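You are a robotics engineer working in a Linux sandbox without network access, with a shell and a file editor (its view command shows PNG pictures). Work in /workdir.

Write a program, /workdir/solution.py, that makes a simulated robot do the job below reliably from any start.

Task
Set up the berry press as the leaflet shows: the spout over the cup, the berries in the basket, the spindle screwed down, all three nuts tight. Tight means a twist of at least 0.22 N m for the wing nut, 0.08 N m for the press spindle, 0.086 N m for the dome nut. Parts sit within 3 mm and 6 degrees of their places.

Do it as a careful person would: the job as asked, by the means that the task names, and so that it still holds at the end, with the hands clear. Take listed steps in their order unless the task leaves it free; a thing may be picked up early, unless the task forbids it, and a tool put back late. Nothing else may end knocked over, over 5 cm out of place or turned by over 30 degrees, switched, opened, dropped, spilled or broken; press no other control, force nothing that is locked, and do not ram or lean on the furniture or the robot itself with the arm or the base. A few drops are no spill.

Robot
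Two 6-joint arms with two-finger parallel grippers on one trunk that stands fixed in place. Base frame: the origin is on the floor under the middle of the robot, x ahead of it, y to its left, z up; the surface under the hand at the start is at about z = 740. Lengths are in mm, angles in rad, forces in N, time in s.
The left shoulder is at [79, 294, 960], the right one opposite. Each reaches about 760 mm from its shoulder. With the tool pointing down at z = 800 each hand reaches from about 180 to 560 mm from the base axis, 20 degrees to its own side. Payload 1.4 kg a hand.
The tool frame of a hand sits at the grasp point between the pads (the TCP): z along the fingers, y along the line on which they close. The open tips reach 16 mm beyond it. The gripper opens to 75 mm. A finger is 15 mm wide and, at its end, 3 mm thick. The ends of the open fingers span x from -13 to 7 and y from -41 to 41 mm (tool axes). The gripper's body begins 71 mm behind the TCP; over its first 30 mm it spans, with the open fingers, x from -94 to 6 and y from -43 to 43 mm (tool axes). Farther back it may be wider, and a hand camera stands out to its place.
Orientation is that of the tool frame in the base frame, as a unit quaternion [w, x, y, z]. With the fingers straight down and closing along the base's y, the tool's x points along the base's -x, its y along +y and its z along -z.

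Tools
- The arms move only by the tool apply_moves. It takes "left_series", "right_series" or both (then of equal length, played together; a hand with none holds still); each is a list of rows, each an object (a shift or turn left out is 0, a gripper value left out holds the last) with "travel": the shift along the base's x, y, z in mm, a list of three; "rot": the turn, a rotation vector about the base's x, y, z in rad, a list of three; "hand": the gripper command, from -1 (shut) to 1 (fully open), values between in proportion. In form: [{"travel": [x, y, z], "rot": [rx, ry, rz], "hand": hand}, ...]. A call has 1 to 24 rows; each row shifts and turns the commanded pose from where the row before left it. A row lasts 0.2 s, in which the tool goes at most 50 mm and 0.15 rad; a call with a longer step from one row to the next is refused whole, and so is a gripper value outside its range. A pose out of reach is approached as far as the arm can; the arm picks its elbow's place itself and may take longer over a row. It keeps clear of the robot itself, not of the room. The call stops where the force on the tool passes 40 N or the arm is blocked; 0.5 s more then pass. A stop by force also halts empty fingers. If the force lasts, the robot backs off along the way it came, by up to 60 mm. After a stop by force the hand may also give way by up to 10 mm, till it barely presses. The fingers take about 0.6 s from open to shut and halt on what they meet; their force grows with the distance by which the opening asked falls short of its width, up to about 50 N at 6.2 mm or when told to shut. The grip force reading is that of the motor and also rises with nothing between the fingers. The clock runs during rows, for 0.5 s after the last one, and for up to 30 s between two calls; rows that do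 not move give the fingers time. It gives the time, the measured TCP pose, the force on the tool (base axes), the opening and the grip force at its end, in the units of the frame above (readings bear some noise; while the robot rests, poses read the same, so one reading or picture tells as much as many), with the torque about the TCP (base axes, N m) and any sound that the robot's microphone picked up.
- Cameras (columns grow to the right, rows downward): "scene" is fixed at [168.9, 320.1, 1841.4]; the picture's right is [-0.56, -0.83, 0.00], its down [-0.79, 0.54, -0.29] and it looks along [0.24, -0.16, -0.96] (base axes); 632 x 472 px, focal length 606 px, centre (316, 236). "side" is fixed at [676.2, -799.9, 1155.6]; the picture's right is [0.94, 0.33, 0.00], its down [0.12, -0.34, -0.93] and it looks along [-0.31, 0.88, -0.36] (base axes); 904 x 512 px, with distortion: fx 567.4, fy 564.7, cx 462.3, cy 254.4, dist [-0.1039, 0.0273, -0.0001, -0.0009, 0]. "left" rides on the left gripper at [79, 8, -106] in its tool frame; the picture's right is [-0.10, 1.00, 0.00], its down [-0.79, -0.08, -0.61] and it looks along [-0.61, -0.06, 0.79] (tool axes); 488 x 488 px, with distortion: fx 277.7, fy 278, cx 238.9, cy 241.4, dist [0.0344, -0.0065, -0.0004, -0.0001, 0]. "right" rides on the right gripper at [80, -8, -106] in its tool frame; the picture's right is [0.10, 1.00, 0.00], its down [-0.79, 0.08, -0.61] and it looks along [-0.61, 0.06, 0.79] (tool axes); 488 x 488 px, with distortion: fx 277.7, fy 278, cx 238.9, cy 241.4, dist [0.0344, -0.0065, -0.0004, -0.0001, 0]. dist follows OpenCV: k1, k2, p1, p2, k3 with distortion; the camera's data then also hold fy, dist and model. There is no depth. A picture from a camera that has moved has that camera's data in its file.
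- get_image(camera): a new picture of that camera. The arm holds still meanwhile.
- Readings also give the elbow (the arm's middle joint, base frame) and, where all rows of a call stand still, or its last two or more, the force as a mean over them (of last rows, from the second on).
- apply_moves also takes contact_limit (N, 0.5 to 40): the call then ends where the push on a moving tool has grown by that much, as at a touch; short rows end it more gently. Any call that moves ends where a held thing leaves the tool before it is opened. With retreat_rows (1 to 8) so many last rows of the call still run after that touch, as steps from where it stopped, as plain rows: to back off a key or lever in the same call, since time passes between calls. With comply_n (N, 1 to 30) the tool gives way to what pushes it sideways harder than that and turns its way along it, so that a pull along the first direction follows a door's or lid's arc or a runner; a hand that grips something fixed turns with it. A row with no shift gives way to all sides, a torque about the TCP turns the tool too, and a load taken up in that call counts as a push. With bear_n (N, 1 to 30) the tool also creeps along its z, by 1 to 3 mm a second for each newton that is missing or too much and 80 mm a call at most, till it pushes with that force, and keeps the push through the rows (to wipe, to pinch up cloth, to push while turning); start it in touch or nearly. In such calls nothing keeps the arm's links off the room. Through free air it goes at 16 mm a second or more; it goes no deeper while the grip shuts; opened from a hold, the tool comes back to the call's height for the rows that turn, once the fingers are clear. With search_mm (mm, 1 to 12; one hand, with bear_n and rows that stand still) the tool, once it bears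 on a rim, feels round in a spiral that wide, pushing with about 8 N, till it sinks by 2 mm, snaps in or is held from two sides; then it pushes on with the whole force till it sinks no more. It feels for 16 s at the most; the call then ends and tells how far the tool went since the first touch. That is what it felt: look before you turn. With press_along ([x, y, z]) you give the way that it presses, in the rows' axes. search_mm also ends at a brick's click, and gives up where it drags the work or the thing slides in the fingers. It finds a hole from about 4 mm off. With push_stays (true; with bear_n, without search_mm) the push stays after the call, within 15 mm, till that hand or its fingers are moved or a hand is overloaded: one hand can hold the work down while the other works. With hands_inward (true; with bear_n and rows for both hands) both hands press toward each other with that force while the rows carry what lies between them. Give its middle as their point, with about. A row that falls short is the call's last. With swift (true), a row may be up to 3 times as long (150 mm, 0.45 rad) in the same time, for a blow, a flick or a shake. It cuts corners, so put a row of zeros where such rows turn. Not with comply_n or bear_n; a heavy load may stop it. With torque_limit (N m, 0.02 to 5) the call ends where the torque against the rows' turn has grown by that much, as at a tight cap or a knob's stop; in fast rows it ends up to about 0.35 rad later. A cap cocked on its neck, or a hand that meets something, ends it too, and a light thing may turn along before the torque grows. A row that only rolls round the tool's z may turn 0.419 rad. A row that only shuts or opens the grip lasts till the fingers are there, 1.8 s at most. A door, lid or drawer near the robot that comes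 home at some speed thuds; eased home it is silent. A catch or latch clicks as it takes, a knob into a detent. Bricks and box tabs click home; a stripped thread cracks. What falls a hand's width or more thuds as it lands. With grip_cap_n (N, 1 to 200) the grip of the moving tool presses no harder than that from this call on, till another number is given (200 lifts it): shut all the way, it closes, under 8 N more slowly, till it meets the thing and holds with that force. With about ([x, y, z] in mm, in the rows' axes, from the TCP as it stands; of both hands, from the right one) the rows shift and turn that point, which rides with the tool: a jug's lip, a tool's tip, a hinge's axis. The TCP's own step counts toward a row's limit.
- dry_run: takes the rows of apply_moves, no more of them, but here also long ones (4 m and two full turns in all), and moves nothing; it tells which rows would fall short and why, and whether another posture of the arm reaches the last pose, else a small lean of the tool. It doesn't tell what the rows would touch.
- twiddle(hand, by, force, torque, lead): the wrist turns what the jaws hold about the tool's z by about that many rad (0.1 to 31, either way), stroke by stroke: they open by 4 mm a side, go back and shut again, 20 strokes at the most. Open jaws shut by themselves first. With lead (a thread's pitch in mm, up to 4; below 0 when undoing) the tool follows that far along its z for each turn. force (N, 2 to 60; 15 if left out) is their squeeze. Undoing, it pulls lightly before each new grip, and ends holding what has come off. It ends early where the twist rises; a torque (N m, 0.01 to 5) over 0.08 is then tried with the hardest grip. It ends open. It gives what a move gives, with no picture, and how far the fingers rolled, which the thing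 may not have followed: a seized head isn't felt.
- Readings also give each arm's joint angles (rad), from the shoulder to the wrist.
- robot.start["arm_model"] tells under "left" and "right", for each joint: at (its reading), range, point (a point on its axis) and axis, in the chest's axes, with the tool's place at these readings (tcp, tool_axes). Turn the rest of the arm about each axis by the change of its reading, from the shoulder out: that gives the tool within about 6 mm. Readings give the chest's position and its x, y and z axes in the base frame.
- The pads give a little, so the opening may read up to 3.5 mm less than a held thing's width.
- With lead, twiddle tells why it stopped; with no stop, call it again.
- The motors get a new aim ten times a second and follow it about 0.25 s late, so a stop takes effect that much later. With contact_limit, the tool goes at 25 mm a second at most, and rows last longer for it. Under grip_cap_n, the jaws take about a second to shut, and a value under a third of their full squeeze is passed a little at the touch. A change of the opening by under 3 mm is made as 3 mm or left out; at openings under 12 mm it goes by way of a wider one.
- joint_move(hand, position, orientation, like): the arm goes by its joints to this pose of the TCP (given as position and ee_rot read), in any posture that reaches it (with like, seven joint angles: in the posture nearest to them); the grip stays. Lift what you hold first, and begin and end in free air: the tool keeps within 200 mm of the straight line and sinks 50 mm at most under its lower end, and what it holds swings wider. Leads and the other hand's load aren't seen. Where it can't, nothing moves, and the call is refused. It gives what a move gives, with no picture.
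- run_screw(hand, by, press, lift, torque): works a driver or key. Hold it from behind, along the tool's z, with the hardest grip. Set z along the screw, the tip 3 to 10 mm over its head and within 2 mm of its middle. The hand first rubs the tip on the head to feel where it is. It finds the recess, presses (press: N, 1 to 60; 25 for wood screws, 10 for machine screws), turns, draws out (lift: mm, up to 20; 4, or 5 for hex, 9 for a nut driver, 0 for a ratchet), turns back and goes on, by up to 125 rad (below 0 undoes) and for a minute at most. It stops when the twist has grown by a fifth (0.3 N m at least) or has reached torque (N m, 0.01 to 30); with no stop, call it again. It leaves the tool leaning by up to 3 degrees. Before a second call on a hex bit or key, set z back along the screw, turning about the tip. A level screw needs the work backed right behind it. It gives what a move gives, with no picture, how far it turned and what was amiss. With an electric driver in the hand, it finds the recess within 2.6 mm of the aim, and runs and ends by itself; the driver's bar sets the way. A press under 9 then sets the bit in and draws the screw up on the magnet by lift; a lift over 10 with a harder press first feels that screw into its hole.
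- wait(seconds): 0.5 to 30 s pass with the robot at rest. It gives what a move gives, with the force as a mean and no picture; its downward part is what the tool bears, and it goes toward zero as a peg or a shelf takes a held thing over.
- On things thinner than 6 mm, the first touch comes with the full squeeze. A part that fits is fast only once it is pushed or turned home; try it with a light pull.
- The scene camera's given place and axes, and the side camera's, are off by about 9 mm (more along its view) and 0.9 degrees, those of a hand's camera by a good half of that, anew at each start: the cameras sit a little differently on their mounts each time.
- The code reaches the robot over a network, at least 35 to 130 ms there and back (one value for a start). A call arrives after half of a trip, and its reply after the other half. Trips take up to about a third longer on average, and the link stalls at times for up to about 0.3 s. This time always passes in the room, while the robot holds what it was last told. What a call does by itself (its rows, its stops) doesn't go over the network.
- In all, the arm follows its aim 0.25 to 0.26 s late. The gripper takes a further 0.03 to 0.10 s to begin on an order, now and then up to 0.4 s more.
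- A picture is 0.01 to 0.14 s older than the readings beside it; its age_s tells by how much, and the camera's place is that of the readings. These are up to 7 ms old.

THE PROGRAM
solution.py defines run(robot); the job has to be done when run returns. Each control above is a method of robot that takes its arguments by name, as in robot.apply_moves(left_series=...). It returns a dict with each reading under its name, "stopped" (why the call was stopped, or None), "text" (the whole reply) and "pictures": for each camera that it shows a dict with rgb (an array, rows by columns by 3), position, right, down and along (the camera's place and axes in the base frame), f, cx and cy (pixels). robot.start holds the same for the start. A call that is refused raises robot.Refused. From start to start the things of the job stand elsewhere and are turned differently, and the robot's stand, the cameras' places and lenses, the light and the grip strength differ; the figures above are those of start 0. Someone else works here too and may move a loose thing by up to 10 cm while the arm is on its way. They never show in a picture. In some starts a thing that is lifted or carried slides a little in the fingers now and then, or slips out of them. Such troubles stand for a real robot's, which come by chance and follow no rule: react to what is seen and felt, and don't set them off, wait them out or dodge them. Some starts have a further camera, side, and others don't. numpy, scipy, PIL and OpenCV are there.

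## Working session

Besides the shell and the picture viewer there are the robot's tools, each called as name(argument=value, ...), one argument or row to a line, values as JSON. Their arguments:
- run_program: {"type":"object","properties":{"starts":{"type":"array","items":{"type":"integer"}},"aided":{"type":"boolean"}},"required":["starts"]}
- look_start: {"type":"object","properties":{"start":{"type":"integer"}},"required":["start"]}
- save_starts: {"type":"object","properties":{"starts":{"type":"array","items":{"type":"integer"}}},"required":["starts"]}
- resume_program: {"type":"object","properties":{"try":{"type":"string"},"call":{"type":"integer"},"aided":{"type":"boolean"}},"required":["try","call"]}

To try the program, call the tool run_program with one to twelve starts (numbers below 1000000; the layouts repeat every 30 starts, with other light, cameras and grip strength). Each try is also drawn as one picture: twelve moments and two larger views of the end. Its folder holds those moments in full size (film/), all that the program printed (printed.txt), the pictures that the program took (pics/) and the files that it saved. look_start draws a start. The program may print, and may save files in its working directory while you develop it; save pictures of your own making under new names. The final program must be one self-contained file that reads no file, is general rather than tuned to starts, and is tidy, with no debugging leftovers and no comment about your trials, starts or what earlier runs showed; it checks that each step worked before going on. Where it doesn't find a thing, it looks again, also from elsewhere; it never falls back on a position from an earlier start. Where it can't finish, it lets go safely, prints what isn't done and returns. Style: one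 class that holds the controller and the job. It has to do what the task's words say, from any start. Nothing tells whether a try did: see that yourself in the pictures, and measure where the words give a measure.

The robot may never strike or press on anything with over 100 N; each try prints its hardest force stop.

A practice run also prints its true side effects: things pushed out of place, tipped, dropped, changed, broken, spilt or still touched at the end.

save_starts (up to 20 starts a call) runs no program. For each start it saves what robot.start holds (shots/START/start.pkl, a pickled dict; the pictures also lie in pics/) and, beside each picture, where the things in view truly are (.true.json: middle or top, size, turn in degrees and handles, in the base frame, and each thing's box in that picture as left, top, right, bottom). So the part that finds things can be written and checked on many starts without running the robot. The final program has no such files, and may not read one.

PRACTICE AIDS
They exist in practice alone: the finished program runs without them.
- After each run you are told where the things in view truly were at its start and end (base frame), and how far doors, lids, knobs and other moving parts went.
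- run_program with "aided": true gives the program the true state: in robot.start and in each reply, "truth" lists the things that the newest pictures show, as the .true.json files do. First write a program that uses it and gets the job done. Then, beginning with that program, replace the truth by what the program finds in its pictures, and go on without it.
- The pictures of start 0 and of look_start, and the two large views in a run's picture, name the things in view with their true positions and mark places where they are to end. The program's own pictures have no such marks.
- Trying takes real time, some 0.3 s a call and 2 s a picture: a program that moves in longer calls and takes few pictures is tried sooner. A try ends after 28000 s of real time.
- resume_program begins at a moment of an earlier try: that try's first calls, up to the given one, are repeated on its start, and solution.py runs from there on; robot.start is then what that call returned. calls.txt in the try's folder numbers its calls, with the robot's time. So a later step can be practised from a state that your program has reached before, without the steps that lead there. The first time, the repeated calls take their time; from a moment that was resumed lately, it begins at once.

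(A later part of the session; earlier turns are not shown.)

```bash
cd /workdir && cat src/p3_vision.py src/p4_arm.py
```

```text
# ---------------------------------------------------------------- pictures

class View:
    """A picture with the pose of its camera, and the means to fit known solids to it."""

    def __init__(self, picture, T=None):
        axes = np.stack([picture["right"], picture["down"], picture["along"]], 1)
        self.T = pose(rot_nearest(axes), picture["position"]) if T is None else T
        self.focal = np.array([picture["f"], picture.get("fy", picture["f"])])
        self.centre = np.array([picture["cx"], picture["cy"]])
        self.dist = np.array(picture.get("dist", np.zeros(5)), float)
        self.rgb = np.asarray(picture["rgb"])
        self.smooth = cv2.GaussianBlur(self.rgb.astype(np.float32), (0, 0), 0.6)
        self.blockers = [([ROBOT], pose())]
        self.strengths, self.levels = None, {}

    def coarser(self, factor):
        """The same view with pixels that are about this many times as large."""
        factor = 1.3 ** max(round(np.log(factor) / np.log(1.3)), 0)
        if factor not in self.levels:
            view = self.levels[factor] = copy(self)
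            view.smooth = cv2.resize(self.smooth, None, fx=1 / factor, fy=1 / factor, interpolation=cv2.INTER_AREA)
            view.focal, view.centre, view.strengths = self.focal / factor, (self.centre + 0.5) / factor - 0.5, None
        self.levels[factor].T = self.T
        return self.levels[factor]

    def project(self, points):
        local = (np.asarray(points, float) - self.T[:3, 3]) @ self.T[:3, :3]
        depth = np.maximum(local[..., 2], 1e-3)
        x, y = local[..., 0] / depth, local[..., 1] / depth
        r = np.minimum(x * x + y * y, 3)
        k1, k2, p1, p2, k3 = self.dist
        g = 1 + r * (k1 + r * (k2 + r * k3))
        u, v = x * g + 2 * p1 * x * y + p2 * (r + 2 * x * x), y * g + p1 * (r + 2 * y * y) + 2 * p2 * x * y
        return np.stack([u, v], -1) * self.focal + self.centre

    def inside(self, pixels, margin=3):
        return ((pixels > margin) & (pixels < np.array(self.smooth.shape[1::-1]) - 1 - margin)).all(-1)

    def tints(self, points):
        """Brightness, redness and blueness, as logarithms, toward a grid of points; NaN beyond the picture."""
        pixels = self.project(points).astype(np.float32)
        red, green, blue = np.moveaxis(np.log(cv2.remap(self.smooth, pixels, None, cv2.INTER_LINEAR) + 10), -1, 0)
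        return np.where(self.inside(pixels)[..., None], np.stack([green, red - green, blue - green], -1), np.nan)

    def behind(self, things, points):
        """Which of the points are hidden by any of the things, given as (solids, pose)."""
        hit = np.zeros(points.shape[:-1], bool)
        for solids, T in things:
            back = inv(T)
            hit[~hit] = hidden(solids, apply(back, points[~hit]), apply(back, self.T[:3, 3]))
        return hit

    def samples(self, solids, T, others=()):
        """The visible edge points of solids at T: points, pixels, normals in the picture, weights."""
        eye = self.T[:3, 3]
        local_eye = apply(inv(T), eye)
        rows = np.vstack([solid.edges(local_eye) for solid in solids])
        points = apply(T, rows[:, :3])
        pixels = self.project(points)
        seen = self.inside(pixels) & ((points - eye) @ self.T[:3, 2] > 15)
        seen[seen] = ~self.behind([(solids, T), *self.blockers, *others], points[seen])
        rows, pixels = rows[seen], pixels[seen]
        tangent = self.project(apply(T, rows[:, :3] + 0.2 * rows[:, 3:6])) - pixels
        length = norm(tangent, axis=1) + 1e-9
        normals = np.stack([tangent[:, 1], -tangent[:, 0]], 1) / length[:, None]
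        return points[seen], pixels, normals, rows[:, 6] * np.minimum(5 * length, 1)

    def nearest_edges(self, pixels, normals, spread):
        """For each pixel, how far along its normal the likeliest edge lies, and how clear it is."""
        reach = np.ceil(2.2 * spread)
        steps = np.arange(-reach - 0.5, reach + 0.6, 0.5)
        colour = 0
        for aside in (-1.2, 0, 1.2):
            grid = pixels[:, None] + steps[:, None] * normals[:, None] + aside * (normals[:, None, ::-1] * (-1, 1))
            colour = colour + cv2.remap(self.smooth, grid.astype(np.float32), None, cv2.INTER_LINEAR,
                                        borderMode=cv2.BORDER_REPLICATE) / 3
        slope = (colour[:, 2:] - colour[:, :-2]) / (colour.mean(1, keepdims=True) + 15)
        grey = slope.mean(2, keepdims=True)
        g = np.sqrt(grey[..., 0] ** 2 + 3 * ((slope - grey) ** 2).sum(2))
        left, mid, right, steps = g[:, :-2], g[:, 1:-1], g[:, 2:], steps[2:-2]
        peak = mid * ((mid >= left) & (mid > right))
        best = np.arange(len(g)), (peak / (peak + 0.12) * np.exp(-0.5 * (steps / spread) ** 2)).argmax(1)
        bend = np.minimum(left[best] - 2 * mid[best] + right[best], -1e-6)
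        distance = steps[best[1]] + 0.25 * np.clip((left[best] - right[best]) / bend, -1, 1)
        return distance, peak[best] ** 2 / (peak[best] ** 2 + 0.07 ** 2)

    def fit(self, solids, T, mean, covariance, others=(), spreads=(3, 2, 1.5, 1.2, 1, 1)):
        """Refines the pose T, given the covariance of its offset from mean.

        Returns the pose, the covariance that is left, and the share of the visible edges that was
        found. Edges may all seem a little too far out or in, which is allowed for as a seventh unknown.
        """
        prior = np.zeros((7, 7))
        prior[:6, :6], prior[6, 6] = inv(covariance), 1 / 0.15 ** 2
        for spread in spreads:
            points, pixels, normals, weights = self.samples(solids, T, others)
            if len(points) < 12:
                return T, covariance, 0.0
            distance, clear = self.nearest_edges(pixels, normals, spread)
            G = np.stack([((self.project(points + 0.01 * e) - pixels) * normals).sum(1) * 100 for e in np.eye(3)], 1)
            outward = pixels - pixels.mean(0)
            swell = (outward * normals).sum(1) / norm(outward, axis=1).mean()
            J = np.column_stack([G, np.cross(points - T[:3, 3], G), swell])
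            x, x0 = np.zeros(7), np.append(offset(T, mean), 0)
            for _ in range(5):
                trust = weights * clear / (1 + (2 * (distance - J @ x) / spread) ** 2) ** 1.5 / spread ** 2
                left = inv(J.T * trust @ J + prior)
                x = left @ (J.T * trust @ distance - prior @ x0)
            T = nudged(T, x[:6])
        found = weights * clear * np.exp(-0.5 * ((distance - J @ x) / 0.8) ** 2)
        return T, left[:6, :6], found.sum() / weights.sum()

    def edge_strengths(self):
        """How clear an edge lies at each pixel, for each of twelve directions of its normal."""
        if self.strengths is None:
            image = cv2.GaussianBlur(self.smooth, (0, 0), 0.5)
            level = cv2.GaussianBlur(image, (0, 0), 3) + 15
            slopes = [cv2.Sobel(image, cv2.CV_32F, dx, 1 - dx, scale=1 / 8) / level for dx in (1, 0)]
            greys = [s.mean(2, keepdims=True) for s in slopes]
            gx, gy = (np.concatenate([g, 1.73 * (s - g)], 2) for s, g in zip(slopes, greys))
            xx, yy, xy = (gx * gx).sum(2), (gy * gy).sum(2), (gx * gy).sum(2)
            turns = [(float(np.cos(a)), float(np.sin(a))) for a in np.arange(12) * PI / 12]
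            across = [np.sqrt(np.maximum(c * c * xx + s * s * yy + 2 * c * s * xy, 0)) for c, s in turns]
            clean = [np.maximum(across[k] - 1.5 * across[k - 6], 0) for k in range(12)]
            self.strengths = np.stack([cv2.GaussianBlur(g / (g + 0.04), (0, 0), 1.0) for g in clean])
        return self.strengths

    def search(self, solids, poses, shifts, others=(), most=160, least=5):
        """The best of the shifts for each of the poses, as (score, pose), the best first."""
        strengths, found = self.edge_strengths(), []
        for T in poses:
            points, _, normals, weights = self.samples(solids, T, others)
            if len(points) < 12:
                continue
            some = np.linspace(0, len(points) - 1, min(most, len(points))).astype(int)
            bins = np.rint(np.arctan2(normals[some, 1], normals[some, 0]) * 12 / PI).astype(int) % 12
            pixels = np.rint(self.project(points[some] + shifts[:, None])).astype(int)
            u, v = (np.clip(pixels[..., i], 0, strengths.shape[2 - i] - 1) for i in (0, 1))
            scores = strengths[bins, v, u] @ weights[some] / (weights[some].sum() + least)
            found.append((scores.max(), shifted(T, shifts[scores.argmax()])))
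        return sorted(found, key=lambda item: -item[0])

    def judge(self, part, T, share, others):
        """The log odds that a part lies at T, from the share of its edges found and the colours in and round it."""
        eye, corners = self.T[:3, 3], apply(T, part.points)
        shadow = eye + (corners - eye) * ((eye[2] - TABLE) / np.maximum(eye[2] - corners[:, 2:], 0.4 * (eye[2] - TABLE)))
        low, high = shadow.min(0)[:2], shadow.max(0)[:2]
        step = max(1.0, (high - low).max() / 70)
        grid = grid_of(flat(*(low + high) / 2, z=TABLE - 1), *(high - low) / 2 + 30 * step, step)
        tints = self.tints(grid)
        inside, clear = self.behind([(part.solids, T)], grid), np.isfinite(tints[..., 0])
        near = cv2.distanceTransform(np.uint8(~inside), cv2.DIST_L2, 3) * step < 14 + 0.1 * part.radius
        clear[near] &= ~self.behind([*self.blockers, *others], grid[near])
        body, rim = inside & clear, near & ~inside & clear
        if body.sum() < 20 or rim.sum() < 20:
            return -np.inf
        contrast = contrasts(tints)
        alike = likeness(contrast, part.tint)
        stray = norm((contrast[body].mean(0) - part.tint) / ((0.13, 0.022, 0.03) + (0, 0.12, 0.17) * np.abs(part.tint)))
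        colours = (5 * alike[body].mean() - 4 * min(alike[rim].sum() / body.sum(), 1) - 1.2 * min(stray, 6)
                   + 4.2 * woodiness(contrast[rim], 0, 0.08).mean() - 5.4)
        return 13.5 * (share - SHARES[part.kind]) + colours * (0.35 if part.kind == "basket" else 1)

    def shown(self, part, T, others):
        """The share of a part at T that is in the picture and behind nothing else."""
        points = apply(T, part.cloud)
        return (self.inside(self.project(points)) & ~self.behind([*self.blockers, *others], points)).mean()

    def grain(self, point):
        """The size of a pixel at a point."""
        return norm(point - self.T[:3, 3]) / self.focal[0]

    def blobs(self, part, grid, contrast, others, most=10):
        """The places on the table at which the colour is most like a part's, from a grid of contrasts 3 mm apart."""
        scale = max(0.15 * (18 if part.kind == "spindle" else min(part.radius, 25 + 0.25 * part.radius)), 1.33)
        alike = likeness(contrast, part.tint).astype(np.float32)
        middle, n = cv2.GaussianBlur(alike, (0, 0), scale), part.radius / 3 + part.top / 6 + scale
        ways = [np.rint(n * rot_z(k * PI / 12)[:2, 0]).astype(int) for k in range(12)]
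        through = np.max([np.minimum(np.roll(middle, way, (0, 1)), np.roll(middle, -way, (0, 1))) for way in ways], 0)
        response = middle - 0.5 * cv2.GaussianBlur(alike, (0, 0), 2.5 * scale) - 0.7 * through
        peaks = (response == cv2.dilate(response, np.ones((int(5 * scale) | 1,) * 2))) & (response > 0.1)
        points, eye = grid[peaks][np.argsort(-response[peaks])], self.T[:3, 3]
        points = points[~self.behind([*self.blockers, *others], points)][:most]
        return eye + (points - eye) * (1 - 0.4 * part.top / (eye[2] - TABLE))

    def match(self, part, point, reach, others):
        """How a part lies best on the table within reach of a point, and how at quite another turn: (odds, pose)."""
        grain = self.grain(point)
        step, period = max(part.radius / 20, 1.2, grain, reach / 25), 2 * PI / part.yaws
        yaws = np.arange(0, period, min(2 * step / part.radius, 0.25)) if part.yaws < 24 else [0]
        coarse = self.coarser(step / grain / 1.3)
        covariance = np.diag([5, 5, 3, 0.01, 0.01, 0.1 if part.yaws < 24 else 0.001]) ** 2
        found = coarse.search(part.solids, [flat(*point[:2], yaw) @ part.rest for yaw in yaws], disc_of_shifts(reach, step), others, 100)
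        matches = []
        while found and len(matches) < 2:
            start = found[0][1]
            T = coarse.fit(part.solids, start, start, covariance, others, (2, 1.5, 1))[0]
            T, _, share = self.fit(part.solids, T, start, covariance, others)
            matches.append((self.judge(part, T, share, others), T))
            if matches[0][0] < -2:
                break
            if part.kind == "pan" and len(matches) == 1:
                return self.spouts(part, T, covariance, others)
            found = [item for item in found if abs(wrap(offset(item[1], T)[5], period)) > period / 4]
        return matches

    def spout_turns(self, pan, T, span, others):
        """A pan whose bowl lies at T, turned by up to span: (score of the spout's edges, pose), the best first."""
        turns = [T @ pose(rot_z(yaw)) for yaw in np.arange(-span, span, min(span / 25, 0.04))]
        return self.search(pan.solids[1:], turns, np.zeros((1, 3)), [*others, (pan.solids[:1], T)], least=40)

    def spouts(self, pan, T, covariance, others):
        """Matches for a pan whose bowl lies at T, with the two likeliest turns of its spout."""
        found, matches = self.spout_turns(pan, T, PI, others), []
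        while found and len(matches) < 2:
            T, _, share = self.fit(pan.solids, found[0][1], found[0][1], covariance, others)
            matches.append((min(self.judge(pan, T, share, others), 0.5 + 30 * max(found[0][0] - 0.15, 0)), T))
            found = [item for item in found if abs(offset(item[1], T)[5]) > 0.5]
        return matches


def disc_of_shifts(radius, step, heights=(0,)):
    ticks = np.arange(-(radius // step), radius // step + 1) * step
    return np.array([(x, y, z) for x in ticks for y in ticks for z in heights if np.hypot(x, y) <= radius], float)


def grid_of(T, half_x, half_y, step):
    """Points on the x-y plane of the pose T, rows along x and columns along y."""
    x, y = np.meshgrid(np.arange(-half_x, half_x + 1, step), np.arange(-half_y, half_y + 1, step), indexing="ij")
    return apply(T, np.stack([x, y, 0 * x], -1))


def wood_tint(tints):
    """The table's redness and blueness in this light, from tints that mostly show it."""
    tint = np.array(WOOD)
    for spread in (0.12, 0.07, 0.05, 0.05):
        weights = woodiness(tints, tint, spread)
        tint = (np.nansum(tints[..., 1:] * weights[..., None], (0, 1)) + WOOD) / (weights.sum() + 1)
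    return tint


def woodiness(tints, tint, spread=0.05):
    """How much each of the tints is like the table's, from 0 to 1."""
    return np.nan_to_num(np.exp(-0.5 * (((tints[..., 1:] - tint) / (0.7 * spread, spread)) ** 2).sum(-1)))


def contrasts(tints):
    """A grid of tints less those of the bare table round each."""
    weights = woodiness(tints, wood_tint(tints))[..., None] + 1e-9
    sums = np.dstack([np.nan_to_num(tints) * weights, weights])
    sums = cv2.resize(cv2.GaussianBlur(sums[::2, ::2], (0, 0), 6), sums.shape[1::-1]) + 0.01 * sums.sum((0, 1)) / weights.sum()
    return tints - sums[..., :3] / sums[..., 3:]


def likeness(contrast, tint):
    """How likely each contrast is to come from a thing of this tint, rather than from the table or something else."""
    spread, grain = (0.35, 0.045, 0.06) + (0, 0.35, 0.4) * np.abs(tint), np.array([0.15, 0.025, 0.035])
    own = np.exp(-0.5 * (((contrast - tint) / spread) ** 2).sum(-1))
    table = np.exp(-0.5 * ((contrast / grain) ** 2).sum(-1)) * (spread / grain).prod()
    return np.nan_to_num(own / (own + table + 0.03))


def find_table(view, step=6):
    """The spot of the table top, with its x pointing away from the robot, from its colour and its edges."""
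    tint = wood_tint(view.tints(grid_of(flat(520, 0), 160, 350, step)))
    rows, columns = (2 * TABLE_HALF / step).astype(int)
    best = (-np.inf,)
    for yaw in np.arange(-75, 75, 1.0) * DEG:
        grid = grid_of(flat(0, 0, yaw) @ pose(p=(550, 0, 0)), 600, 1000, step)
        tints = view.tints(grid)
        votes = np.where(np.isnan(tints[..., 0]), 0, np.minimum(woodiness(tints, tint), 0.4) - 0.1)
        score = cv2.blur(votes, (columns, rows), borderType=cv2.BORDER_CONSTANT)
        for axis, length, apart in ((0, (columns, 2), rows), (1, (2, rows), columns)):
            slope = np.nan_to_num(norm(np.gradient(tints * (1, 2, 2), axis=axis), axis=2))
            edge = cv2.blur(np.minimum(slope, 0.15), length, borderType=cv2.BORDER_CONSTANT)
            score += 0.25 * (np.roll(edge, apart // 2, axis) + np.roll(edge, -apart // 2, axis))
        best = max(best, (score.max(), *grid.reshape(-1, 3)[score.argmax(), :2], yaw))
    return np.array(best[1:])


# ---------------------------------------------------------------- an arm

JOINT_LOW = np.array([-2.58, -1.53, 0.33, -1.535, 0.04, -2.059])
JOINT_HIGH = np.array([3.01, 2.05, 2.9, 1.535, 3.1, 2.059])
WRIST_TO_TCP = np.array([-44.0, 0.0, -166.3])
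UPPER_ARM, FOREARM = 264.0, np.array([245.0, 0.0, 60.0])
STIFFNESS = np.array([80.0, 80.0, 80.0, 10.0, 10.0, 10.0]) * 1000
FRICTION = np.array([4.2, 6.5, 7.5, 6.8, 7, 6.2]) / 1000
PLAY = np.array([0.1, 0.1, 0.15, 0.2, 0.2, 0.2]) * DEG
ERROR_MEAN = np.array([0, 0, 0, 0, 0, 0, 0.6, 0, 0, 0]) * DEG
ERROR_SPREAD = np.array([1.5, 1.0, 1.0, 1.8, 2.5, 3.0, 0.4, 0.4, 0.4, 0.3]) * DEG
BODY = np.array([(-44, 0, -125, 37), (-44, 0, -166, 38), (50, 0, -118, 10), (20, 0, -122, 10),
                 *[(x, y, z, 10) for x, z in ((87, -114), (72, -119)) for y in (-12, 12)],
                 *[(x, y, -86, 15) for x in (-80, -56, -32, -8) for y in (-29, 0, 29)]], float)
FINGER_BALLS = np.array([(x, r - 0.3, z, r)
                         for z, r in ((13, 2.4), (7, 2.7), (0, 3.2), (-8, 4), (-17, 5), (-28, 7.5), (-42, 10.5), (-60, 13))
                         for x in np.linspace(7 - r, 1.4 * r - 3.5 - 0.95 * (14.5 - z), 2 if z > 10 else 4)])


def hand_balls(gap):
    """Balls (x, y, z, r) in the tool frame that cover the gripper, its camera and its fingers."""
    finger = FINGER_BALLS + (0, gap / 2, 0, 0)
    return np.vstack([BODY, finger, finger * (1, -1, 1, 1)])


def moved_balls(T, balls):
    return np.column_stack([apply(T, balls[:, :3]), balls[:, 3]])


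class Arm:
    """What is known of one arm: its kinematics, the errors of its readings, its camera and its load.

    A "reading" is a set of joint angles as the motors count them; a pose is where the tool truly is.
    """

    def __init__(self, name, slot):
        self.name, self.slot = name, slot
        s = self.side = 1 if name == "left" else -1
        self.base = np.array([60.0, 300.0 * s, 960.0])
        axes = [(-0.0975 * s, 0.9952, 0), (-0.7869, -0.0771 * s, -0.6123), (-0.6094, -0.0597 * s, 0.7906)]
        self.mount = pose(rot_nearest(np.transpose(axes)), (79.6, 7.9 * s, -106.5))
        self.errors = ERROR_MEAN.copy()
        self.views = self.lookouts()
        self.q = self.command = None
        self.gap, self.calls = 75.0, 0
        self.load = self.load_pose = self.load_guess = self.grip = None

    def chain(self, q):
        """The tool's pose by the readings, and balls that cover the arm."""
        R = rot_z(-self.side * q[0])
        shoulder = self.base + 20 * R[:, 0]
        elbow = shoulder + R @ rot_y(q[1])[:, 2] * UPPER_ARM
        wrist = elbow + R @ rot_y(q[1] + q[2] - PI / 2) @ FOREARM
        R = R @ rot_y(q[1] + q[2] + q[3] - PI)
        knuckle = wrist - 74 * R[:, 2]
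        centres = [*np.linspace(shoulder, elbow, 6)[2:], *np.linspace(elbow, wrist, 6)[1:], knuckle + 45 * R[:, 0]]
        R = R @ rot_x(self.side * (q[4] - PI / 2)) @ rot_z(self.side * q[5])
        return pose(R @ DOWN, knuckle + R @ WRIST_TO_TCP), np.column_stack([centres, np.full(10, 42.0)])

    def forward(self, q):
        return self.chain(q)[0]

    def inverse(self, T):
        """The readings for one or many tool poses. Out of reach, the elbow's lies beyond its limit."""
        R = T[..., :3, :3] * (-1, 1, -1)
        x, y, z = np.moveaxis(T[..., :3, 3] - R @ WRIST_TO_TCP - self.base, -1, 0)
        heading = np.arctan2(y, x)
        c, s = np.cos(heading)[..., None], np.sin(heading)[..., None]
        ahead, aside = c * R[..., 0, :] + s * R[..., 1, :], c * R[..., 1, :] - s * R[..., 0, :]
        pitch = np.arctan2(ahead[..., 2], R[..., 2, 2])
        swing, roll = np.arcsin(np.clip(-aside[..., 2], -1, 1)), np.arctan2(aside[..., 0], aside[..., 1])
        r, z, length = np.hypot(x, y) - 20 + 74 * np.sin(pitch), z + 74 * np.cos(pitch), norm(FOREARM)
        bend = np.arccos(np.clip((r * r + z * z - UPPER_ARM ** 2 - length ** 2) / (2 * UPPER_ARM * length), -1, 1))
        q2 = np.arctan2(r, z) - np.arctan2(length * np.sin(bend), UPPER_ARM + length * np.cos(bend))
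        q3 = bend + np.arctan2(FOREARM[2], FOREARM[0])
        side = self.side
        return np.stack([-side * heading, q2, q3, pitch - q2 - q3 + PI, PI / 2 + side * swing, side * roll], -1)

    @staticmethod
    def levers(q):
        """How much gravity bends each of the four middle joints."""
        elbow, hand = np.sin(q[..., 1] + q[..., 2] - 0.24), np.sin(q[..., 1] + q[..., 2] + q[..., 3])
        return np.stack([0.65 * np.sin(q[..., 1]) + 0.45 * elbow + 0.15 * hand, elbow + 0.35 * hand, hand,
                         np.cos(q[..., 4])], -1)

    def friction(self, q):
        """How far each moving joint trails its command."""
        return FRICTION + (0, 0.008 * abs(self.levers(q)[0]), 0, 0, 0, 0)

    def error(self, q):
        """True minus read joint angles: fixed offsets, and sag."""
        error = np.zeros_like(q) + self.errors[:6]
        error[..., 1:5] += self.errors[6:] * self.levers(q)
        return error

    def tool(self, q=None):
        q = self.q if q is None else q
        return self.forward(q + self.error(q))

    def solve(self, T):
        """The readings at which the tool truly has the pose T."""
        q = self.inverse(T)
        return q - self.error(q - self.error(q))

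    def slack(self, T):
        """How far the joint nearest to its limit is from it, with the tool at T."""
        q = self.solve(T)
        slack = np.minimum(q - JOINT_LOW, JOINT_HIGH - q).min(-1)
        return np.where(self.inverse(T)[..., 2] < 0.3, -1, slack)

    def lookouts(self):
        """A coarse grid of the tool's poses from which its camera may look at the table."""
        poses = np.array([pose(aim((bearing + turn) * DEG, lean * DEG), self.base + rot_z(bearing * DEG) @ (reach, 0, z))
                          for bearing in np.arange(-60, 91, 15) * self.side for reach in range(190, 560, 60) for z in (-120, -50, 25, 90)
                          for lean in (-25, -10, 5, 20, 35) for turn in (-40, 0, 40)])
        return poses[self.slack(poses) > 0.15]

    def bearing(self, p):
        return np.arctan2(p[1] - self.base[1], p[0] - self.base[0])

    def distance(self, p):
        return np.hypot(p[0] - self.base[0], p[1] - self.base[1])

    def jacobian(self, q, point=None):
        """Shift and turn, for each joint, of the tool or of a point that rides with it."""
        T = self.forward(q)
        J = np.stack([offset(self.forward(q + 1e-5 * e), T) * 1e5 for e in np.eye(6)], 1)
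        if point is not None:
            J[:3] += np.cross(J[3:].T, point - T[:3, 3]).T
        return J

    def push(self, q, force):
        """How far the commands have to lead the joints for the tool to push with this force."""
        return self.jacobian(q)[:3].T @ force / STIFFNESS if np.any(force) else 0
```

```bash
cd /workdir && cat src/p5_control.py
```

```text
# ---------------------------------------------------------------- the job

RELAY_COST = 9
CATCH = 0.5
FOUND, SURE = 1.5, 3.5
SPOUT = 0.17
TRIES = 6
SEARCH = [(0, 0), (0, 0), (0, 0), (2, 0), (-2, 0), (0, 2), (0, -2), (0, 0), (2.5, 2.2), (-2.5, -2.2), (2.5, -2.2), (-2.5, 2.2)]

# A part's way in one hand: the tool's pose on it at the start, then the poses of part and tool at the end.
Leg = namedtuple("Leg", "cost arm grip grasp place tool last")
# A straight pull on the post at this x of the frame, and the spots through which the frame goes.
Pull = namedtuple("Pull", "arm post heading length spots")


class Trouble(Exception):
    """A step did not go as it should."""


class BerryPress:
    def __init__(self, robot):
        self.robot = robot
        self.left, self.right = self.arms = Arm("left", slice(0, 10)), Arm("right", slice(10, 20))
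        names = ["frame", "holder", "leaflet", *STEPS]
        self.parts = {name: Part(name, slice(20 + 3 * i, 23 + 3 * i)) for i, name in enumerate(names)}
        self.frame = self.parts["frame"]
        self.covariance = np.diag(np.concatenate([ERROR_SPREAD, ERROR_SPREAD, np.ones(3 * len(names))]) ** 2)
        self.table = flat(*find_table(View(robot.start["pictures"]["scene"])))
        self.area = self.reply = None
        self.read(robot.start)
        for arm in self.arms:
            arm.command = arm.forward(arm.q)

    # ------------------------------------------------------------ controls

    def read(self, reply):
        self.reply = reply
        for arm in self.arms:
            w, *v = unit(np.array(reply[arm.name + "_ee_rot"], float))
            R = rot_exp(2 * np.arctan2(norm(v), w) * unit(np.array(v)))
            arm.q = arm.inverse(pose(R, reply[arm.name + "_position"]))
            arm.gap = reply[arm.name + "_finger_gap"]
        return reply

    def force(self, arm):
        return np.array(self.reply[arm.name + "_contact_force"], float)

    def twist(self, arm):
        return self.reply[arm.name + "_moment"][2]

    def send(self, arm, commands, gaps=None, **options):
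        """Commands a series of readings, a row for each. Returns why it stopped, if it did."""
        rows, last = [], arm.command
        for i, q in enumerate(commands):
            T = arm.forward(np.clip(q, JOINT_LOW - (0, 0, 0.03, 0, 0, 0), JOINT_HIGH))
            step = offset(T, last)
            n = int(max(norm(step[:3]) / 49, norm(step[3:]) / (0.44 if options.get("swift") else 0.148))) + 1
            row = {"travel": (step[:3] / n).tolist(), "rot": (step[3:] / n).tolist()}
            if gaps is not None and gaps[i] is not None:
                row["hand"] = float(np.clip(gaps[i] / 37.5 - 1, -1, 1))
            rows += [row] * n
            last = T
        for i in range(0, len(rows), 24):
            arm.calls += 1
            if self.read(self.robot.apply_moves(**{arm.name + "_series": rows[i:i + 24]}, **options))["stopped"]:
                arm.command = arm.forward(arm.q)
                return self.reply["stopped"]
        arm.command = last
        return None

    def resync(self, arm):
        """The robot's commanded pose creeps from call to call; this sets it to what it is meant to be."""
        v = rot_log(arm.command[:3, :3])
        turn = [float(np.cos(norm(v) / 2)), *(np.sin(norm(v) / 2) * unit(v)).tolist()]
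        try:
            self.read(self.robot.joint_move(hand=arm.name, position=arm.command[:3, 3].tolist(), orientation=turn,
                                            like=self.reply[arm.name + "_joint angles"]))
            arm.calls = 0
        except self.robot.Refused:
            pass

    def commands(self, arm, path, force=0):
        """The commands that lead the joints through these readings against friction and the load's weight."""
        force = force + UP * (arm.load.weight if arm.load else 0)
        commands, ways, path = [], np.zeros(6), np.array([arm.q, *path])
        for i, q in enumerate(path[1:]):
            ahead = path[i + 1:] - path[i]
            far = np.abs(ahead) > 0.003
            ways = np.where(far.any(0), np.sign(ahead[far.argmax(0), range(6)]), ways)
            commands.append(q + ways * arm.friction(q) + arm.push(q, force))
        return commands

    def follow(self, arm, path, gap=None, force=0, **options):
        """Leads the joints through a series of readings; a stop on the way is trouble."""
        stopped = self.send(arm, self.commands(arm, path, force), [gap] * len(path), **options)
        if stopped:
            raise Trouble("the %s arm was stopped: %s" % (arm.name, stopped))

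    @staticmethod
    def straight(arm, start, end, pace):
        """Readings along a straight line, about pace mm apart and closer toward the end."""
        step = offset(end, start)
        n = int(max(norm(step[:3]) / pace, norm(step[3:]) / 0.12)) + 1
        shares = [*np.arange(1, n) / n, 1 - 0.45 / n, 1 - 0.15 / n, 1] if norm(step[:3]) > 5 * n else np.arange(1, n + 1) / n
        return [arm.solve(nudged(start, step * share)) for share in shares]

    def slide(self, arm, T, pace=15.0, **options):
        self.follow(arm, self.straight(arm, arm.tool(), T, pace), **options)

    def rise(self, arm, height):
        """Lifts the tool straight up by this much, or as far as the arm reaches."""
        heights = np.arange(height, 0, -4.0)
        within = arm.slack(np.array([shifted(arm.tool(), h * UP) for h in heights])) > -0.02
        if within.any():
            self.slide(arm, shifted(arm.tool(), heights[within][0] * UP))

    def land(self, arm, T, lead=(), tolerance=2.0):
        """Follows the readings in lead, then comes down on the pose T; again if it ends too high or aside."""
        target = T
        for _ in range(3):
            self.follow(arm, [*lead, *(arm.solve(shifted(target, h * UP)) for h in (8, 4, 1.5, 0))])
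            miss = offset(T, arm.tool())[:3]
            dbg("   land", miss)
            if np.abs(miss).max() < tolerance:
                break
            target, lead = shifted(target, 0.6 * miss), [arm.solve(shifted(T, 9 * UP))]
        return miss

    def fingers(self, arm, gap, squeeze=200):
        self.send(arm, [arm.q, arm.q], [None, gap], grip_cap_n=squeeze)

    # ------------------------------------------------------------ where things are

    def pose_of(self, part):
        for arm in self.arms:
            if arm.load is part:
                return arm.tool() @ arm.load_pose
        if part.seat is not None:
            return self.pose_of(self.frame) @ part.seat
        return None if part.spot is None else flat(*part.spot) @ part.rest

    def standing(self, but=()):
        """The parts with known places that are in no hand."""
        return [part for part in self.parts.values()
                if (part.spot is not None or part.seat is not None) and part not in but]

    def unsettle(self, part, spread, turn):
        """Forgets what is known of a part's spot, but for this much."""
        self.covariance[part.slot] = self.covariance[:, part.slot] = 0
        self.covariance[part.slot, part.slot] = np.diag([spread, spread, turn]) ** 2

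    def look(self, arm):
        view = View(self.robot.get_image(camera=arm.name)["pictures"][arm.name], arm.tool() @ arm.mount)
        view.blockers.append((finger_solids(arm.gap, 1.2) + [RAIL], arm.tool()))
        return view

    def screens(self, view, part, T):
        """The other parts that may hide this one."""
        eye = view.T[:3, 3]
        found = []
        for other in self.standing([part]) + [arm.load for arm in self.arms if arm.load not in (None, part)]:
            place = self.pose_of(other)
            ray, to = T[:3, 3] - eye, place[:3, 3] - eye
            if norm(to - ray * np.clip(to @ ray / (ray @ ray), 0, 1)) < part.size + other.size:
                found.append((other.solids, place))
        return found

    def fit_mount(self, arm, pictures):
        """Finds where the camera sits on the hand from the fingers in (picture, opening) pairs."""
        nominal = arm.mount
        prior = np.diag(1 / np.array([4, 4, 4, 0.005, 0.005, 0.005]) ** 2)
        views = [(View(picture), finger_solids(gap)) for picture, gap in pictures]
        for spread in (12, 9, 6, 4, 3, 2, 1.5, 1, 1):
            rows = []
            for view, solids in views:
                view.T, view.blockers = arm.mount, []
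                points, pixels, normals, weights = view.samples(solids, pose())
                distance, clear = view.nearest_edges(pixels, normals, spread)
                G = np.stack([((pixels - view.project(points + 0.01 * e)) * normals).sum(1) * 100 for e in np.eye(3)], 1)
                rows.append(np.column_stack([G, np.cross(points - arm.mount[:3, 3], G), distance, weights * clear]))
            rows = np.vstack(rows)
            J, distance, x = rows[:, :6], rows[:, 6], np.zeros(6)
            for _ in range(4):
                trust = rows[:, 7] / (1 + (2 * (distance - J @ x) / spread) ** 2) ** 1.5 * 1.3 / spread ** 2
                x = np.linalg.solve(J.T * trust @ J + prior, J.T * trust @ distance - prior @ offset(arm.mount, nominal))
            arm.mount = nudged(arm.mount, x)
        return (rows[:, 7] * (np.abs(distance - J @ x) < 0.7)).sum() / rows[:, 7].sum()

    def expect(self, arm, part):
        """How a part's seeming pose depends on what is unknown, and the covariance of that pose."""
        p = self.pose_of(part)[:3, 3]
        J = arm.jacobian(arm.q, p)
        H = np.zeros((6, len(self.covariance)))
        H[:, arm.slot] = -np.hstack([J, J[:, 1:5] * arm.levers(arm.q)])
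        H[:, part.slot] = np.transpose([np.eye(6)[0], np.eye(6)[1], [part.spot[1] - p[1], p[0] - part.spot[0], 0, 0, 0, 1]])
        return H, H @ self.covariance @ H.T + J * PLAY ** 2 @ J.T + np.diag([0.3] * 3 + [0.003] * 3) ** 2

    def sight(self, arm, view, part, enough=0.35, start=None):
        """Fits a part on the table to a hand's picture, and learns from it about the part and the arm.

        Returns where the part is for this hand, or None where it isn't seen as expected.
        """
        mean = self.pose_of(part)
        H, S = self.expect(arm, part)
        others = self.screens(view, part, mean)
        if start is None:
            radius = np.clip(2.5 * np.sqrt(max(S[0, 0], S[1, 1])), 4, 45)
            turn = 0 if part.yaws > 4 else min(2.5 * np.sqrt(S[5, 5]), PI)
            step = min(3 / part.size, 0.2) * (1 + turn)
            poses = [flat(*part.spot + (0, 0, k * step)) @ part.rest for k in np.arange(-(turn // step), turn // step + 1)]
            heights = np.array([-1.5, 0, 1.5]) * np.sqrt(S[2, 2]) if S[2, 2] > 9 else [0]
            found = view.search(part.solids, poses, disc_of_shifts(radius, max(1.0, radius / 22), heights), others)
            start = found[0][1] if found else mean
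        spreads = (6, 4, 3, 2, 1.5, 1, 1) if S[3, 3] + S[4, 4] > 0.02 ** 2 and part.size > 60 else (3, 2, 1.5, 1.2, 1, 1)
        T, left, share = view.fit(part.solids, start, mean, S, others, spreads)
        x = offset(T, mean)
        self.note(view, part, T, others, share, x, x @ inv(S) @ x)
        if share < enough or x @ inv(S) @ x > 30:
            return None
        gain = self.covariance @ H.T @ inv(S)
        self.covariance -= gain @ (S - left) @ gain.T
        change, before = gain @ x, arm.tool()
        for each in self.arms:
            each.errors += change[each.slot]
        for each in self.parts.values():
            if each.spot is not None:
                each.spot += change[each.slot]
        shift = arm.tool() @ inv(before)
        view.T = shift @ view.T
        view.blockers[-1] = view.blockers[-1][0], arm.tool()
        return shift @ T

    def pinpoint(self, arm, part):
        """Finds a part near its known place in a new picture. Returns where it is for this hand, or None."""
        if part.seat is not None:
            return self.look_at_press(arm)[1] @ part.seat
        view = self.look(arm)
        matches = view.match(part, np.append(part.spot[:2], TABLE), 45, self.screens(view, part, self.pose_of(part)))
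        dbg("   pinpoint", [(round(float(odds), 1), part.spot_at(T) - part.spot) for odds, T in matches])
        matches = [(odds + 2 * (abs(part.spot_at(T) - part.spot)[2] < 0.3), T) for odds, T in matches if odds > -1.2]
        if not matches:
            return None
        T = max(matches, key=lambda match: match[0])[1] @ inv(part.rest)
        part.spot = part.spot_at(T @ part.rest)
        self.unsettle(part, 10, 0.15)
        return self.sight(arm, view, part, 0.7 * part.enough, flat(*part.spot, T[2, 3]) @ part.rest)

    def refit(self, view, part, mean, spread, lean, turn, axes=np.eye(3)):
        """Fits a part that is near the pose mean. Returns its pose, and the share of its edges found."""
        others = self.screens(view, part, mean)
        covariance = np.diag([0, 0, 0, lean, lean, turn]) ** 2.0
        covariance[:3, :3] = axes * np.square(spread) @ axes.T
        shifts = disc_of_shifts(2.5, 0.25) * spread @ axes.T
        step = 2 / part.size
        poses = [mean @ pose(rot_z(k * step)) for k in np.arange(-(2 * turn // step), 2 * turn // step + 1)]
        found = view.search(part.solids, poses, shifts, others)
        if not found:
            return mean, 0.0
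        T, _, share = view.fit(part.solids, found[0][1], mean, covariance, others)
        if part.kind == "pan":
            score, start = max(view.spout_turns(part, T, 0.35, others), key=lambda item: item[0], default=(0, T))
            dbg("   spout %.2f %.1f" % (score, offset(start, T)[5] / DEG))
            if score > SPOUT:
                T, _, share = view.fit(part.solids, start, mean @ inv(T) @ start, covariance, others)
        self.note(view, part, T, others, share, offset(T, mean), 0)
        return T, share

    def note(self, *_):
        pass
```

```bash
cd /workdir && cat src/p6_plan.py
```

```text
    # ------------------------------------------------------------ keeping clear

    def clearance(self, balls, but=(), extra=()):
        """How far each ball (x, y, z, r) is from the table, the things on it and the walls that may border it."""
        points, radii = balls[:, :3], balls[:, 3]
        beyond = np.abs(points) - STAND
        stand = norm(np.maximum(beyond, 0), axis=1) + np.minimum(beyond.max(1), 0)
        x, y, z = apply(inv(self.table), points).T
        gaps = np.minimum(np.min([z, stand, TABLE_HALF[0] - x, TABLE_HALF[1] - np.abs(y)], 0) - radii, 60)
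        for part, T in [(part, self.pose_of(part)) for part in self.standing(but)] + list(extra):
            near = norm(points - T[:3, 3], axis=1) - radii < part.size + 40
            if near.any():
                local = apply(inv(T), points[near])
                gaps[near] = np.min([gaps[near], *[solid.distance(local) - radii[near] for solid in part.solids]], 0)
        return gaps

    def room(self, arm, path, gap, but=(), load=True):
        """For each reading of a path, how far the arm, its hand and its load are from anything."""
        hand = hand_balls(gap)
        if arm.load and load:
            cloud = apply(arm.load_pose, arm.load.cloud)
            hand = np.vstack([hand, np.column_stack([cloud, np.ones(len(cloud))])])
        balls = []
        for q in path:
            T, links = arm.chain(q + arm.error(q))
            balls.append(np.vstack([moved_balls(T, hand), links]))
        return self.clearance(np.vstack(balls), but).reshape(len(path), -1).min(1)

    @staticmethod
    def raised(arm, T, z):
        """Readings with the tool at height z above T, leant out or drawn back as far as it takes."""
        T = shifted(T, (z - T[2, 3]) * UP)
        outward, aside, _ = rot_z(arm.bearing(T[:3, 3])).T
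        choices = sorted(((lean, back) for lean in range(0, 50, 3) for back in range(0, 200, 15)),
                         key=lambda c: 3 * c[0] + c[1])
        poses = np.array([shifted(turned(T, T[:3, 3], -aside * lean * DEG), -back * outward) for lean, back in choices])
        slack = arm.slack(poses)
        return arm.solve(poses[np.argmax(np.minimum(slack, 0.15))])

    def route(self, arm, goal, gap):
        """Corner readings of a clear way to the pose goal: up, across and down again."""
        start, end = arm.tool(), arm.solve(goal)
        hang = 16 if arm.load is None else max(16, *(start[2, 3] - apply(start @ arm.load_pose, arm.load.cloud)[:, 2]))
        low, top = TABLE + 85 + hang, max(start[2, 3], goal[2, 3])
        near = norm(offset(goal, start)[:3]) < 70
        best = -1e3, None
        for z in [None] * bool(near) + [*np.arange(max(low, top), max(top + 90, TABLE + 250 + hang), 20)]:
            legs = [[] if z is None else [self.raised(arm, T, h) for h in np.arange(z, T[2, 3] + 8, -30)]
                    for T in (start, goal)]
            corners = np.array([arm.q, *legs[0][::-1], *legs[1], end])
            path, way = self.resample(arm, corners, 10, 0.1)
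            room = self.room(arm, path, gap)
            first, last = np.minimum(room[[0, -1]], 0.7 * room[[0, -1]]) - 1
            wanted = np.minimum(18, np.minimum(first + 0.2 * way, last + 0.2 * (way[-1] - way)))
            if (room >= wanted).all():
                return corners
            best = max(best, ((room - wanted).min(), corners), key=lambda item: item[0])
        if best[0] < -10:
            raise Trouble("no clear way for the %s arm" % arm.name)
        return best[1]

    @staticmethod
    def resample(arm, corners, mm, rad, ease=False):
        """Readings along the corners, at most so far apart, and the way in mm to each."""
        points = np.array([arm.forward(q)[:3, 3] for q in corners])
        turns = np.abs(np.diff(corners, axis=0)) * (2.2, 2.2, 2, 1.3, 1.3, 1)
        marks = np.append(0, np.cumsum(np.maximum(norm(np.diff(points, axis=0), axis=1) / mm, turns.max(1) / rad) + 1e-6))
        n = int(marks[-1]) + 1
        ticks = np.arange(n + 1.0)
        if ease:
            ticks = np.unique(np.clip([0.35, *np.arange(1, n - 0.9), n - 0.9, n - 0.4, n - 0.12, n], 0.35, n))
        ticks *= marks[-1] / n
        return np.stack([np.interp(ticks, marks, joint) for joint in corners.T], 1), ticks * mm

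    def travel(self, arm, goal, gap=None):
        """Takes the tool to the pose goal on a clear way, and sets the opening once it is under way."""
        for _ in range(3):
            corners = self.route(arm, goal, max(gap or 0, arm.gap))
            path = list(self.resample(arm, corners, 42, 0.3, ease=True)[0])
            gaps = [None if i < min(2, len(path) - 1) else gap for i in range(len(path))]
            stopped = self.send(arm, self.commands(arm, path), gaps, swift=True)
            if stopped:
                raise Trouble("the %s arm was stopped: %s" % (arm.name, stopped))
            there = norm(offset(arm.tool(), goal) * (1, 1, 1, 200, 200, 200)) < 22
            if not there:
                dbg("   fell short", show(offset(arm.tool(), goal)), arm.q)
                arm.command = arm.forward(arm.q)
            if arm.calls > 5 or not there:
                self.resync(arm)
            if there:
                return
        raise Trouble("the %s arm fell short" % arm.name)

    def home(self, arm):
        """Where a hand waits: high, drawn in, and as far to its side as the walls allow."""
        for heading in np.arange(50, 0, -12) * DEG * arm.side:
            T = pose(aim(heading, 5 * DEG), arm.base + rot_z(heading) @ (215, 0, 35))
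            if self.room(arm, [arm.solve(T)], 75).min() > 35:
                break
        return T

    def park(self, arm):
        if norm(offset(arm.tool(), self.home(arm))[:3]) > 30:
            self.travel(arm, self.home(arm))

    def make_way(self, arm):
        """Parks the other arm."""
        self.park(self.right if arm is self.left else self.left)

    # ------------------------------------------------------------ choosing holds

    @staticmethod
    def hold_costs(arm, grip, poses, rise):
        """The cost of each hold (grasp, turn) on a part at these poses; infinite where it is out of reach."""
        tools = np.asarray(poses)[..., None, None, :, :] @ grip.grasps
        slack = np.minimum(arm.slack(tools), arm.slack(shifted(tools, rise * UP)))
        lowest = (tools[..., 2, :3] @ BODY[:, :3].T + tools[..., 2, 3:] - BODY[:, 3]).min(-1)
        able = (slack > 0.03) & (np.abs(tools[..., 2, 1]) < 0.15) & (lowest > TABLE + 1.5)
        lean = np.arctan2(-tools[..., 2, 0], -tools[..., 2, 2])
        cost = ((lean - 8 * DEG) / (30 * DEG)) ** 2 + 0.15 / np.maximum(slack, 0.03) + 0.1 * arm.solve(tools)[..., 5] ** 2
        return np.where(able, cost + grip.strains[:, None], np.inf)

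    def clear_hold(self, arm, part, T, grasps, costs, rise, gap):
        """The cheapest of the grasps that touches nothing else, as (cost, tool pose), or None."""
        best = None
        for turn in np.argsort(costs):
            if not np.isfinite(costs[turn]) or best and costs[turn] > best[0]:
                break
            tool = T @ grasps[turn]
            balls = np.vstack([moved_balls(tool, hand_balls(gap)), arm.chain(arm.inverse(tool))[1]])
            balls = np.vstack([balls + (0, 0, z, 0) for z in np.linspace(0, rise, int(rise / 25) + 2)])
            high = balls[:, 2] - balls[:, 3] > tool[2, 3] - 4
            gaps = self.clearance(balls, [part])
            if gaps.min() > -1.5 and gaps[high].min() > 3:
                option = costs[turn] + 12 / min(gaps[high].min(), 24), tool
                best = option if best is None or option[0] < best[0] else best
        return best

    def clear_holds(self, arm, part, grip, poses, rise, gap):
        """For each grasp its least cost at any of the poses, and the (part's pose, tool's pose) of that."""
        costs = self.hold_costs(arm, grip, poses, rise)
        least, holds = np.full(len(grip.grasps), np.inf), {}
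        for k, grasps in enumerate(grip.grasps):
            for i in np.argsort(costs[:, k].min(1)):
                if costs[i, k].min() < least[k]:
                    option = self.clear_hold(arm, part, poses[i], grasps, costs[i, k], rise, gap)
                    if option and option[0] < least[k]:
                        least[k], holds[k] = option[0], (poses[i], option[1])
        return least, holds

    def free_spots(self, part, keep_out=()):
        """Poses at which a part may be put down on the table, and a cost for each."""
        grid = np.array([(x, y) for x in range(200, 640, 30) for y in range(-480, 481, 30)], float)
        taken = [other.footprint(self.pose_of(other)) for other in self.standing([part])] + list(keep_out)
        here, poses, costs = self.pose_of(part)[:2, 3], [], []
        for yaw in np.arange(0, 2 * PI / part.yaws - 1e-6, 30 * DEG):
            rim = part.footprint(pose(rot_z(yaw)) @ part.rest)
            points = grid[:, None] + np.vstack([rim, rim.mean(0)])
            free = np.min([outside(outline, points).min(1) for outline in taken], 0)
            for i in np.flatnonzero((free > 18) & (outside(self.area, points).max(1) < -5)):
                poses.append(flat(*grid[i], yaw) @ part.rest)
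                costs.append(60 / min(free[i], 70) + norm(grid[i] - here) / 400)
        some = np.argsort(costs)[::len(costs) * part.grip.grasps[..., 0, 0].size // 150000 + 1]
        return np.array(poses)[some], np.array(costs)[some]

    def plan_carry(self, part, ends, keep_out=()):
        """The first leg of the cheapest way to an end, by way of the table where need be.

        ends gives for each arm the cost and the hold of each grasp at the end of the way.
        """
        here = self.pose_of(part)

        def takes_with(grip):
            return {arm: self.clear_holds(arm, part, grip, [here], part.lift(grip), grip.open) for arm in self.arms}

        def spot_costs_with(grip):
            return np.array([self.hold_costs(arm, grip, spots, part.lift(grip)) for arm in self.arms])

        takes = takes_with(part.grip)
        legs = [Leg(takes[arm][0][k] + ends[arm][0][k], arm, part.grip, inv(here) @ takes[arm][1][k][1], *ends[arm][1][k], True)
                for arm in self.arms for k in takes[arm][1] if k in ends[arm][1]]
        if min([leg.cost for leg in legs], default=np.inf) > RELAY_COST:
            spots, spot_costs = self.free_spots(part, keep_out)
            costs = spot_costs_with(part.grip)
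            onward = np.array([ends[arm][0] for arm in self.arms])[:, None]
            for _ in range(3):
                rest = (costs.min(3) + onward).min((0, 2)) + spot_costs + RELAY_COST
                onward = np.minimum(onward, (costs.min(3) + rest[:, None]).min(1, keepdims=True))
            for grip in part.grips:
                if grip is not part.grip:
                    if any(leg.grip is part.grip for leg in legs):
                        break
                    takes, costs = takes_with(grip), spot_costs_with(grip)
                totals = np.array([takes[arm][0] for arm in self.arms])[:, None] + costs.min(3) + rest[:, None]
                for i, spot, k in zip(*np.unravel_index(np.argsort(totals, None)[:150], totals.shape)):
                    arm = self.arms[i]
                    option = np.isfinite(totals[i, spot, k]) and self.clear_hold(
                        arm, part, spots[spot], grip.grasps[k], costs[i, spot, k], part.lift(grip), grip.open)
                    if option:
                        legs.append(Leg(totals[i, spot, k], arm, grip, inv(here) @ takes[arm][1][k][1], spots[spot], option[1], False))
                        break
        if not legs:
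            raise Trouble("no hand can carry the " + part.name)
        return min(legs, key=lambda leg: leg.cost)
```

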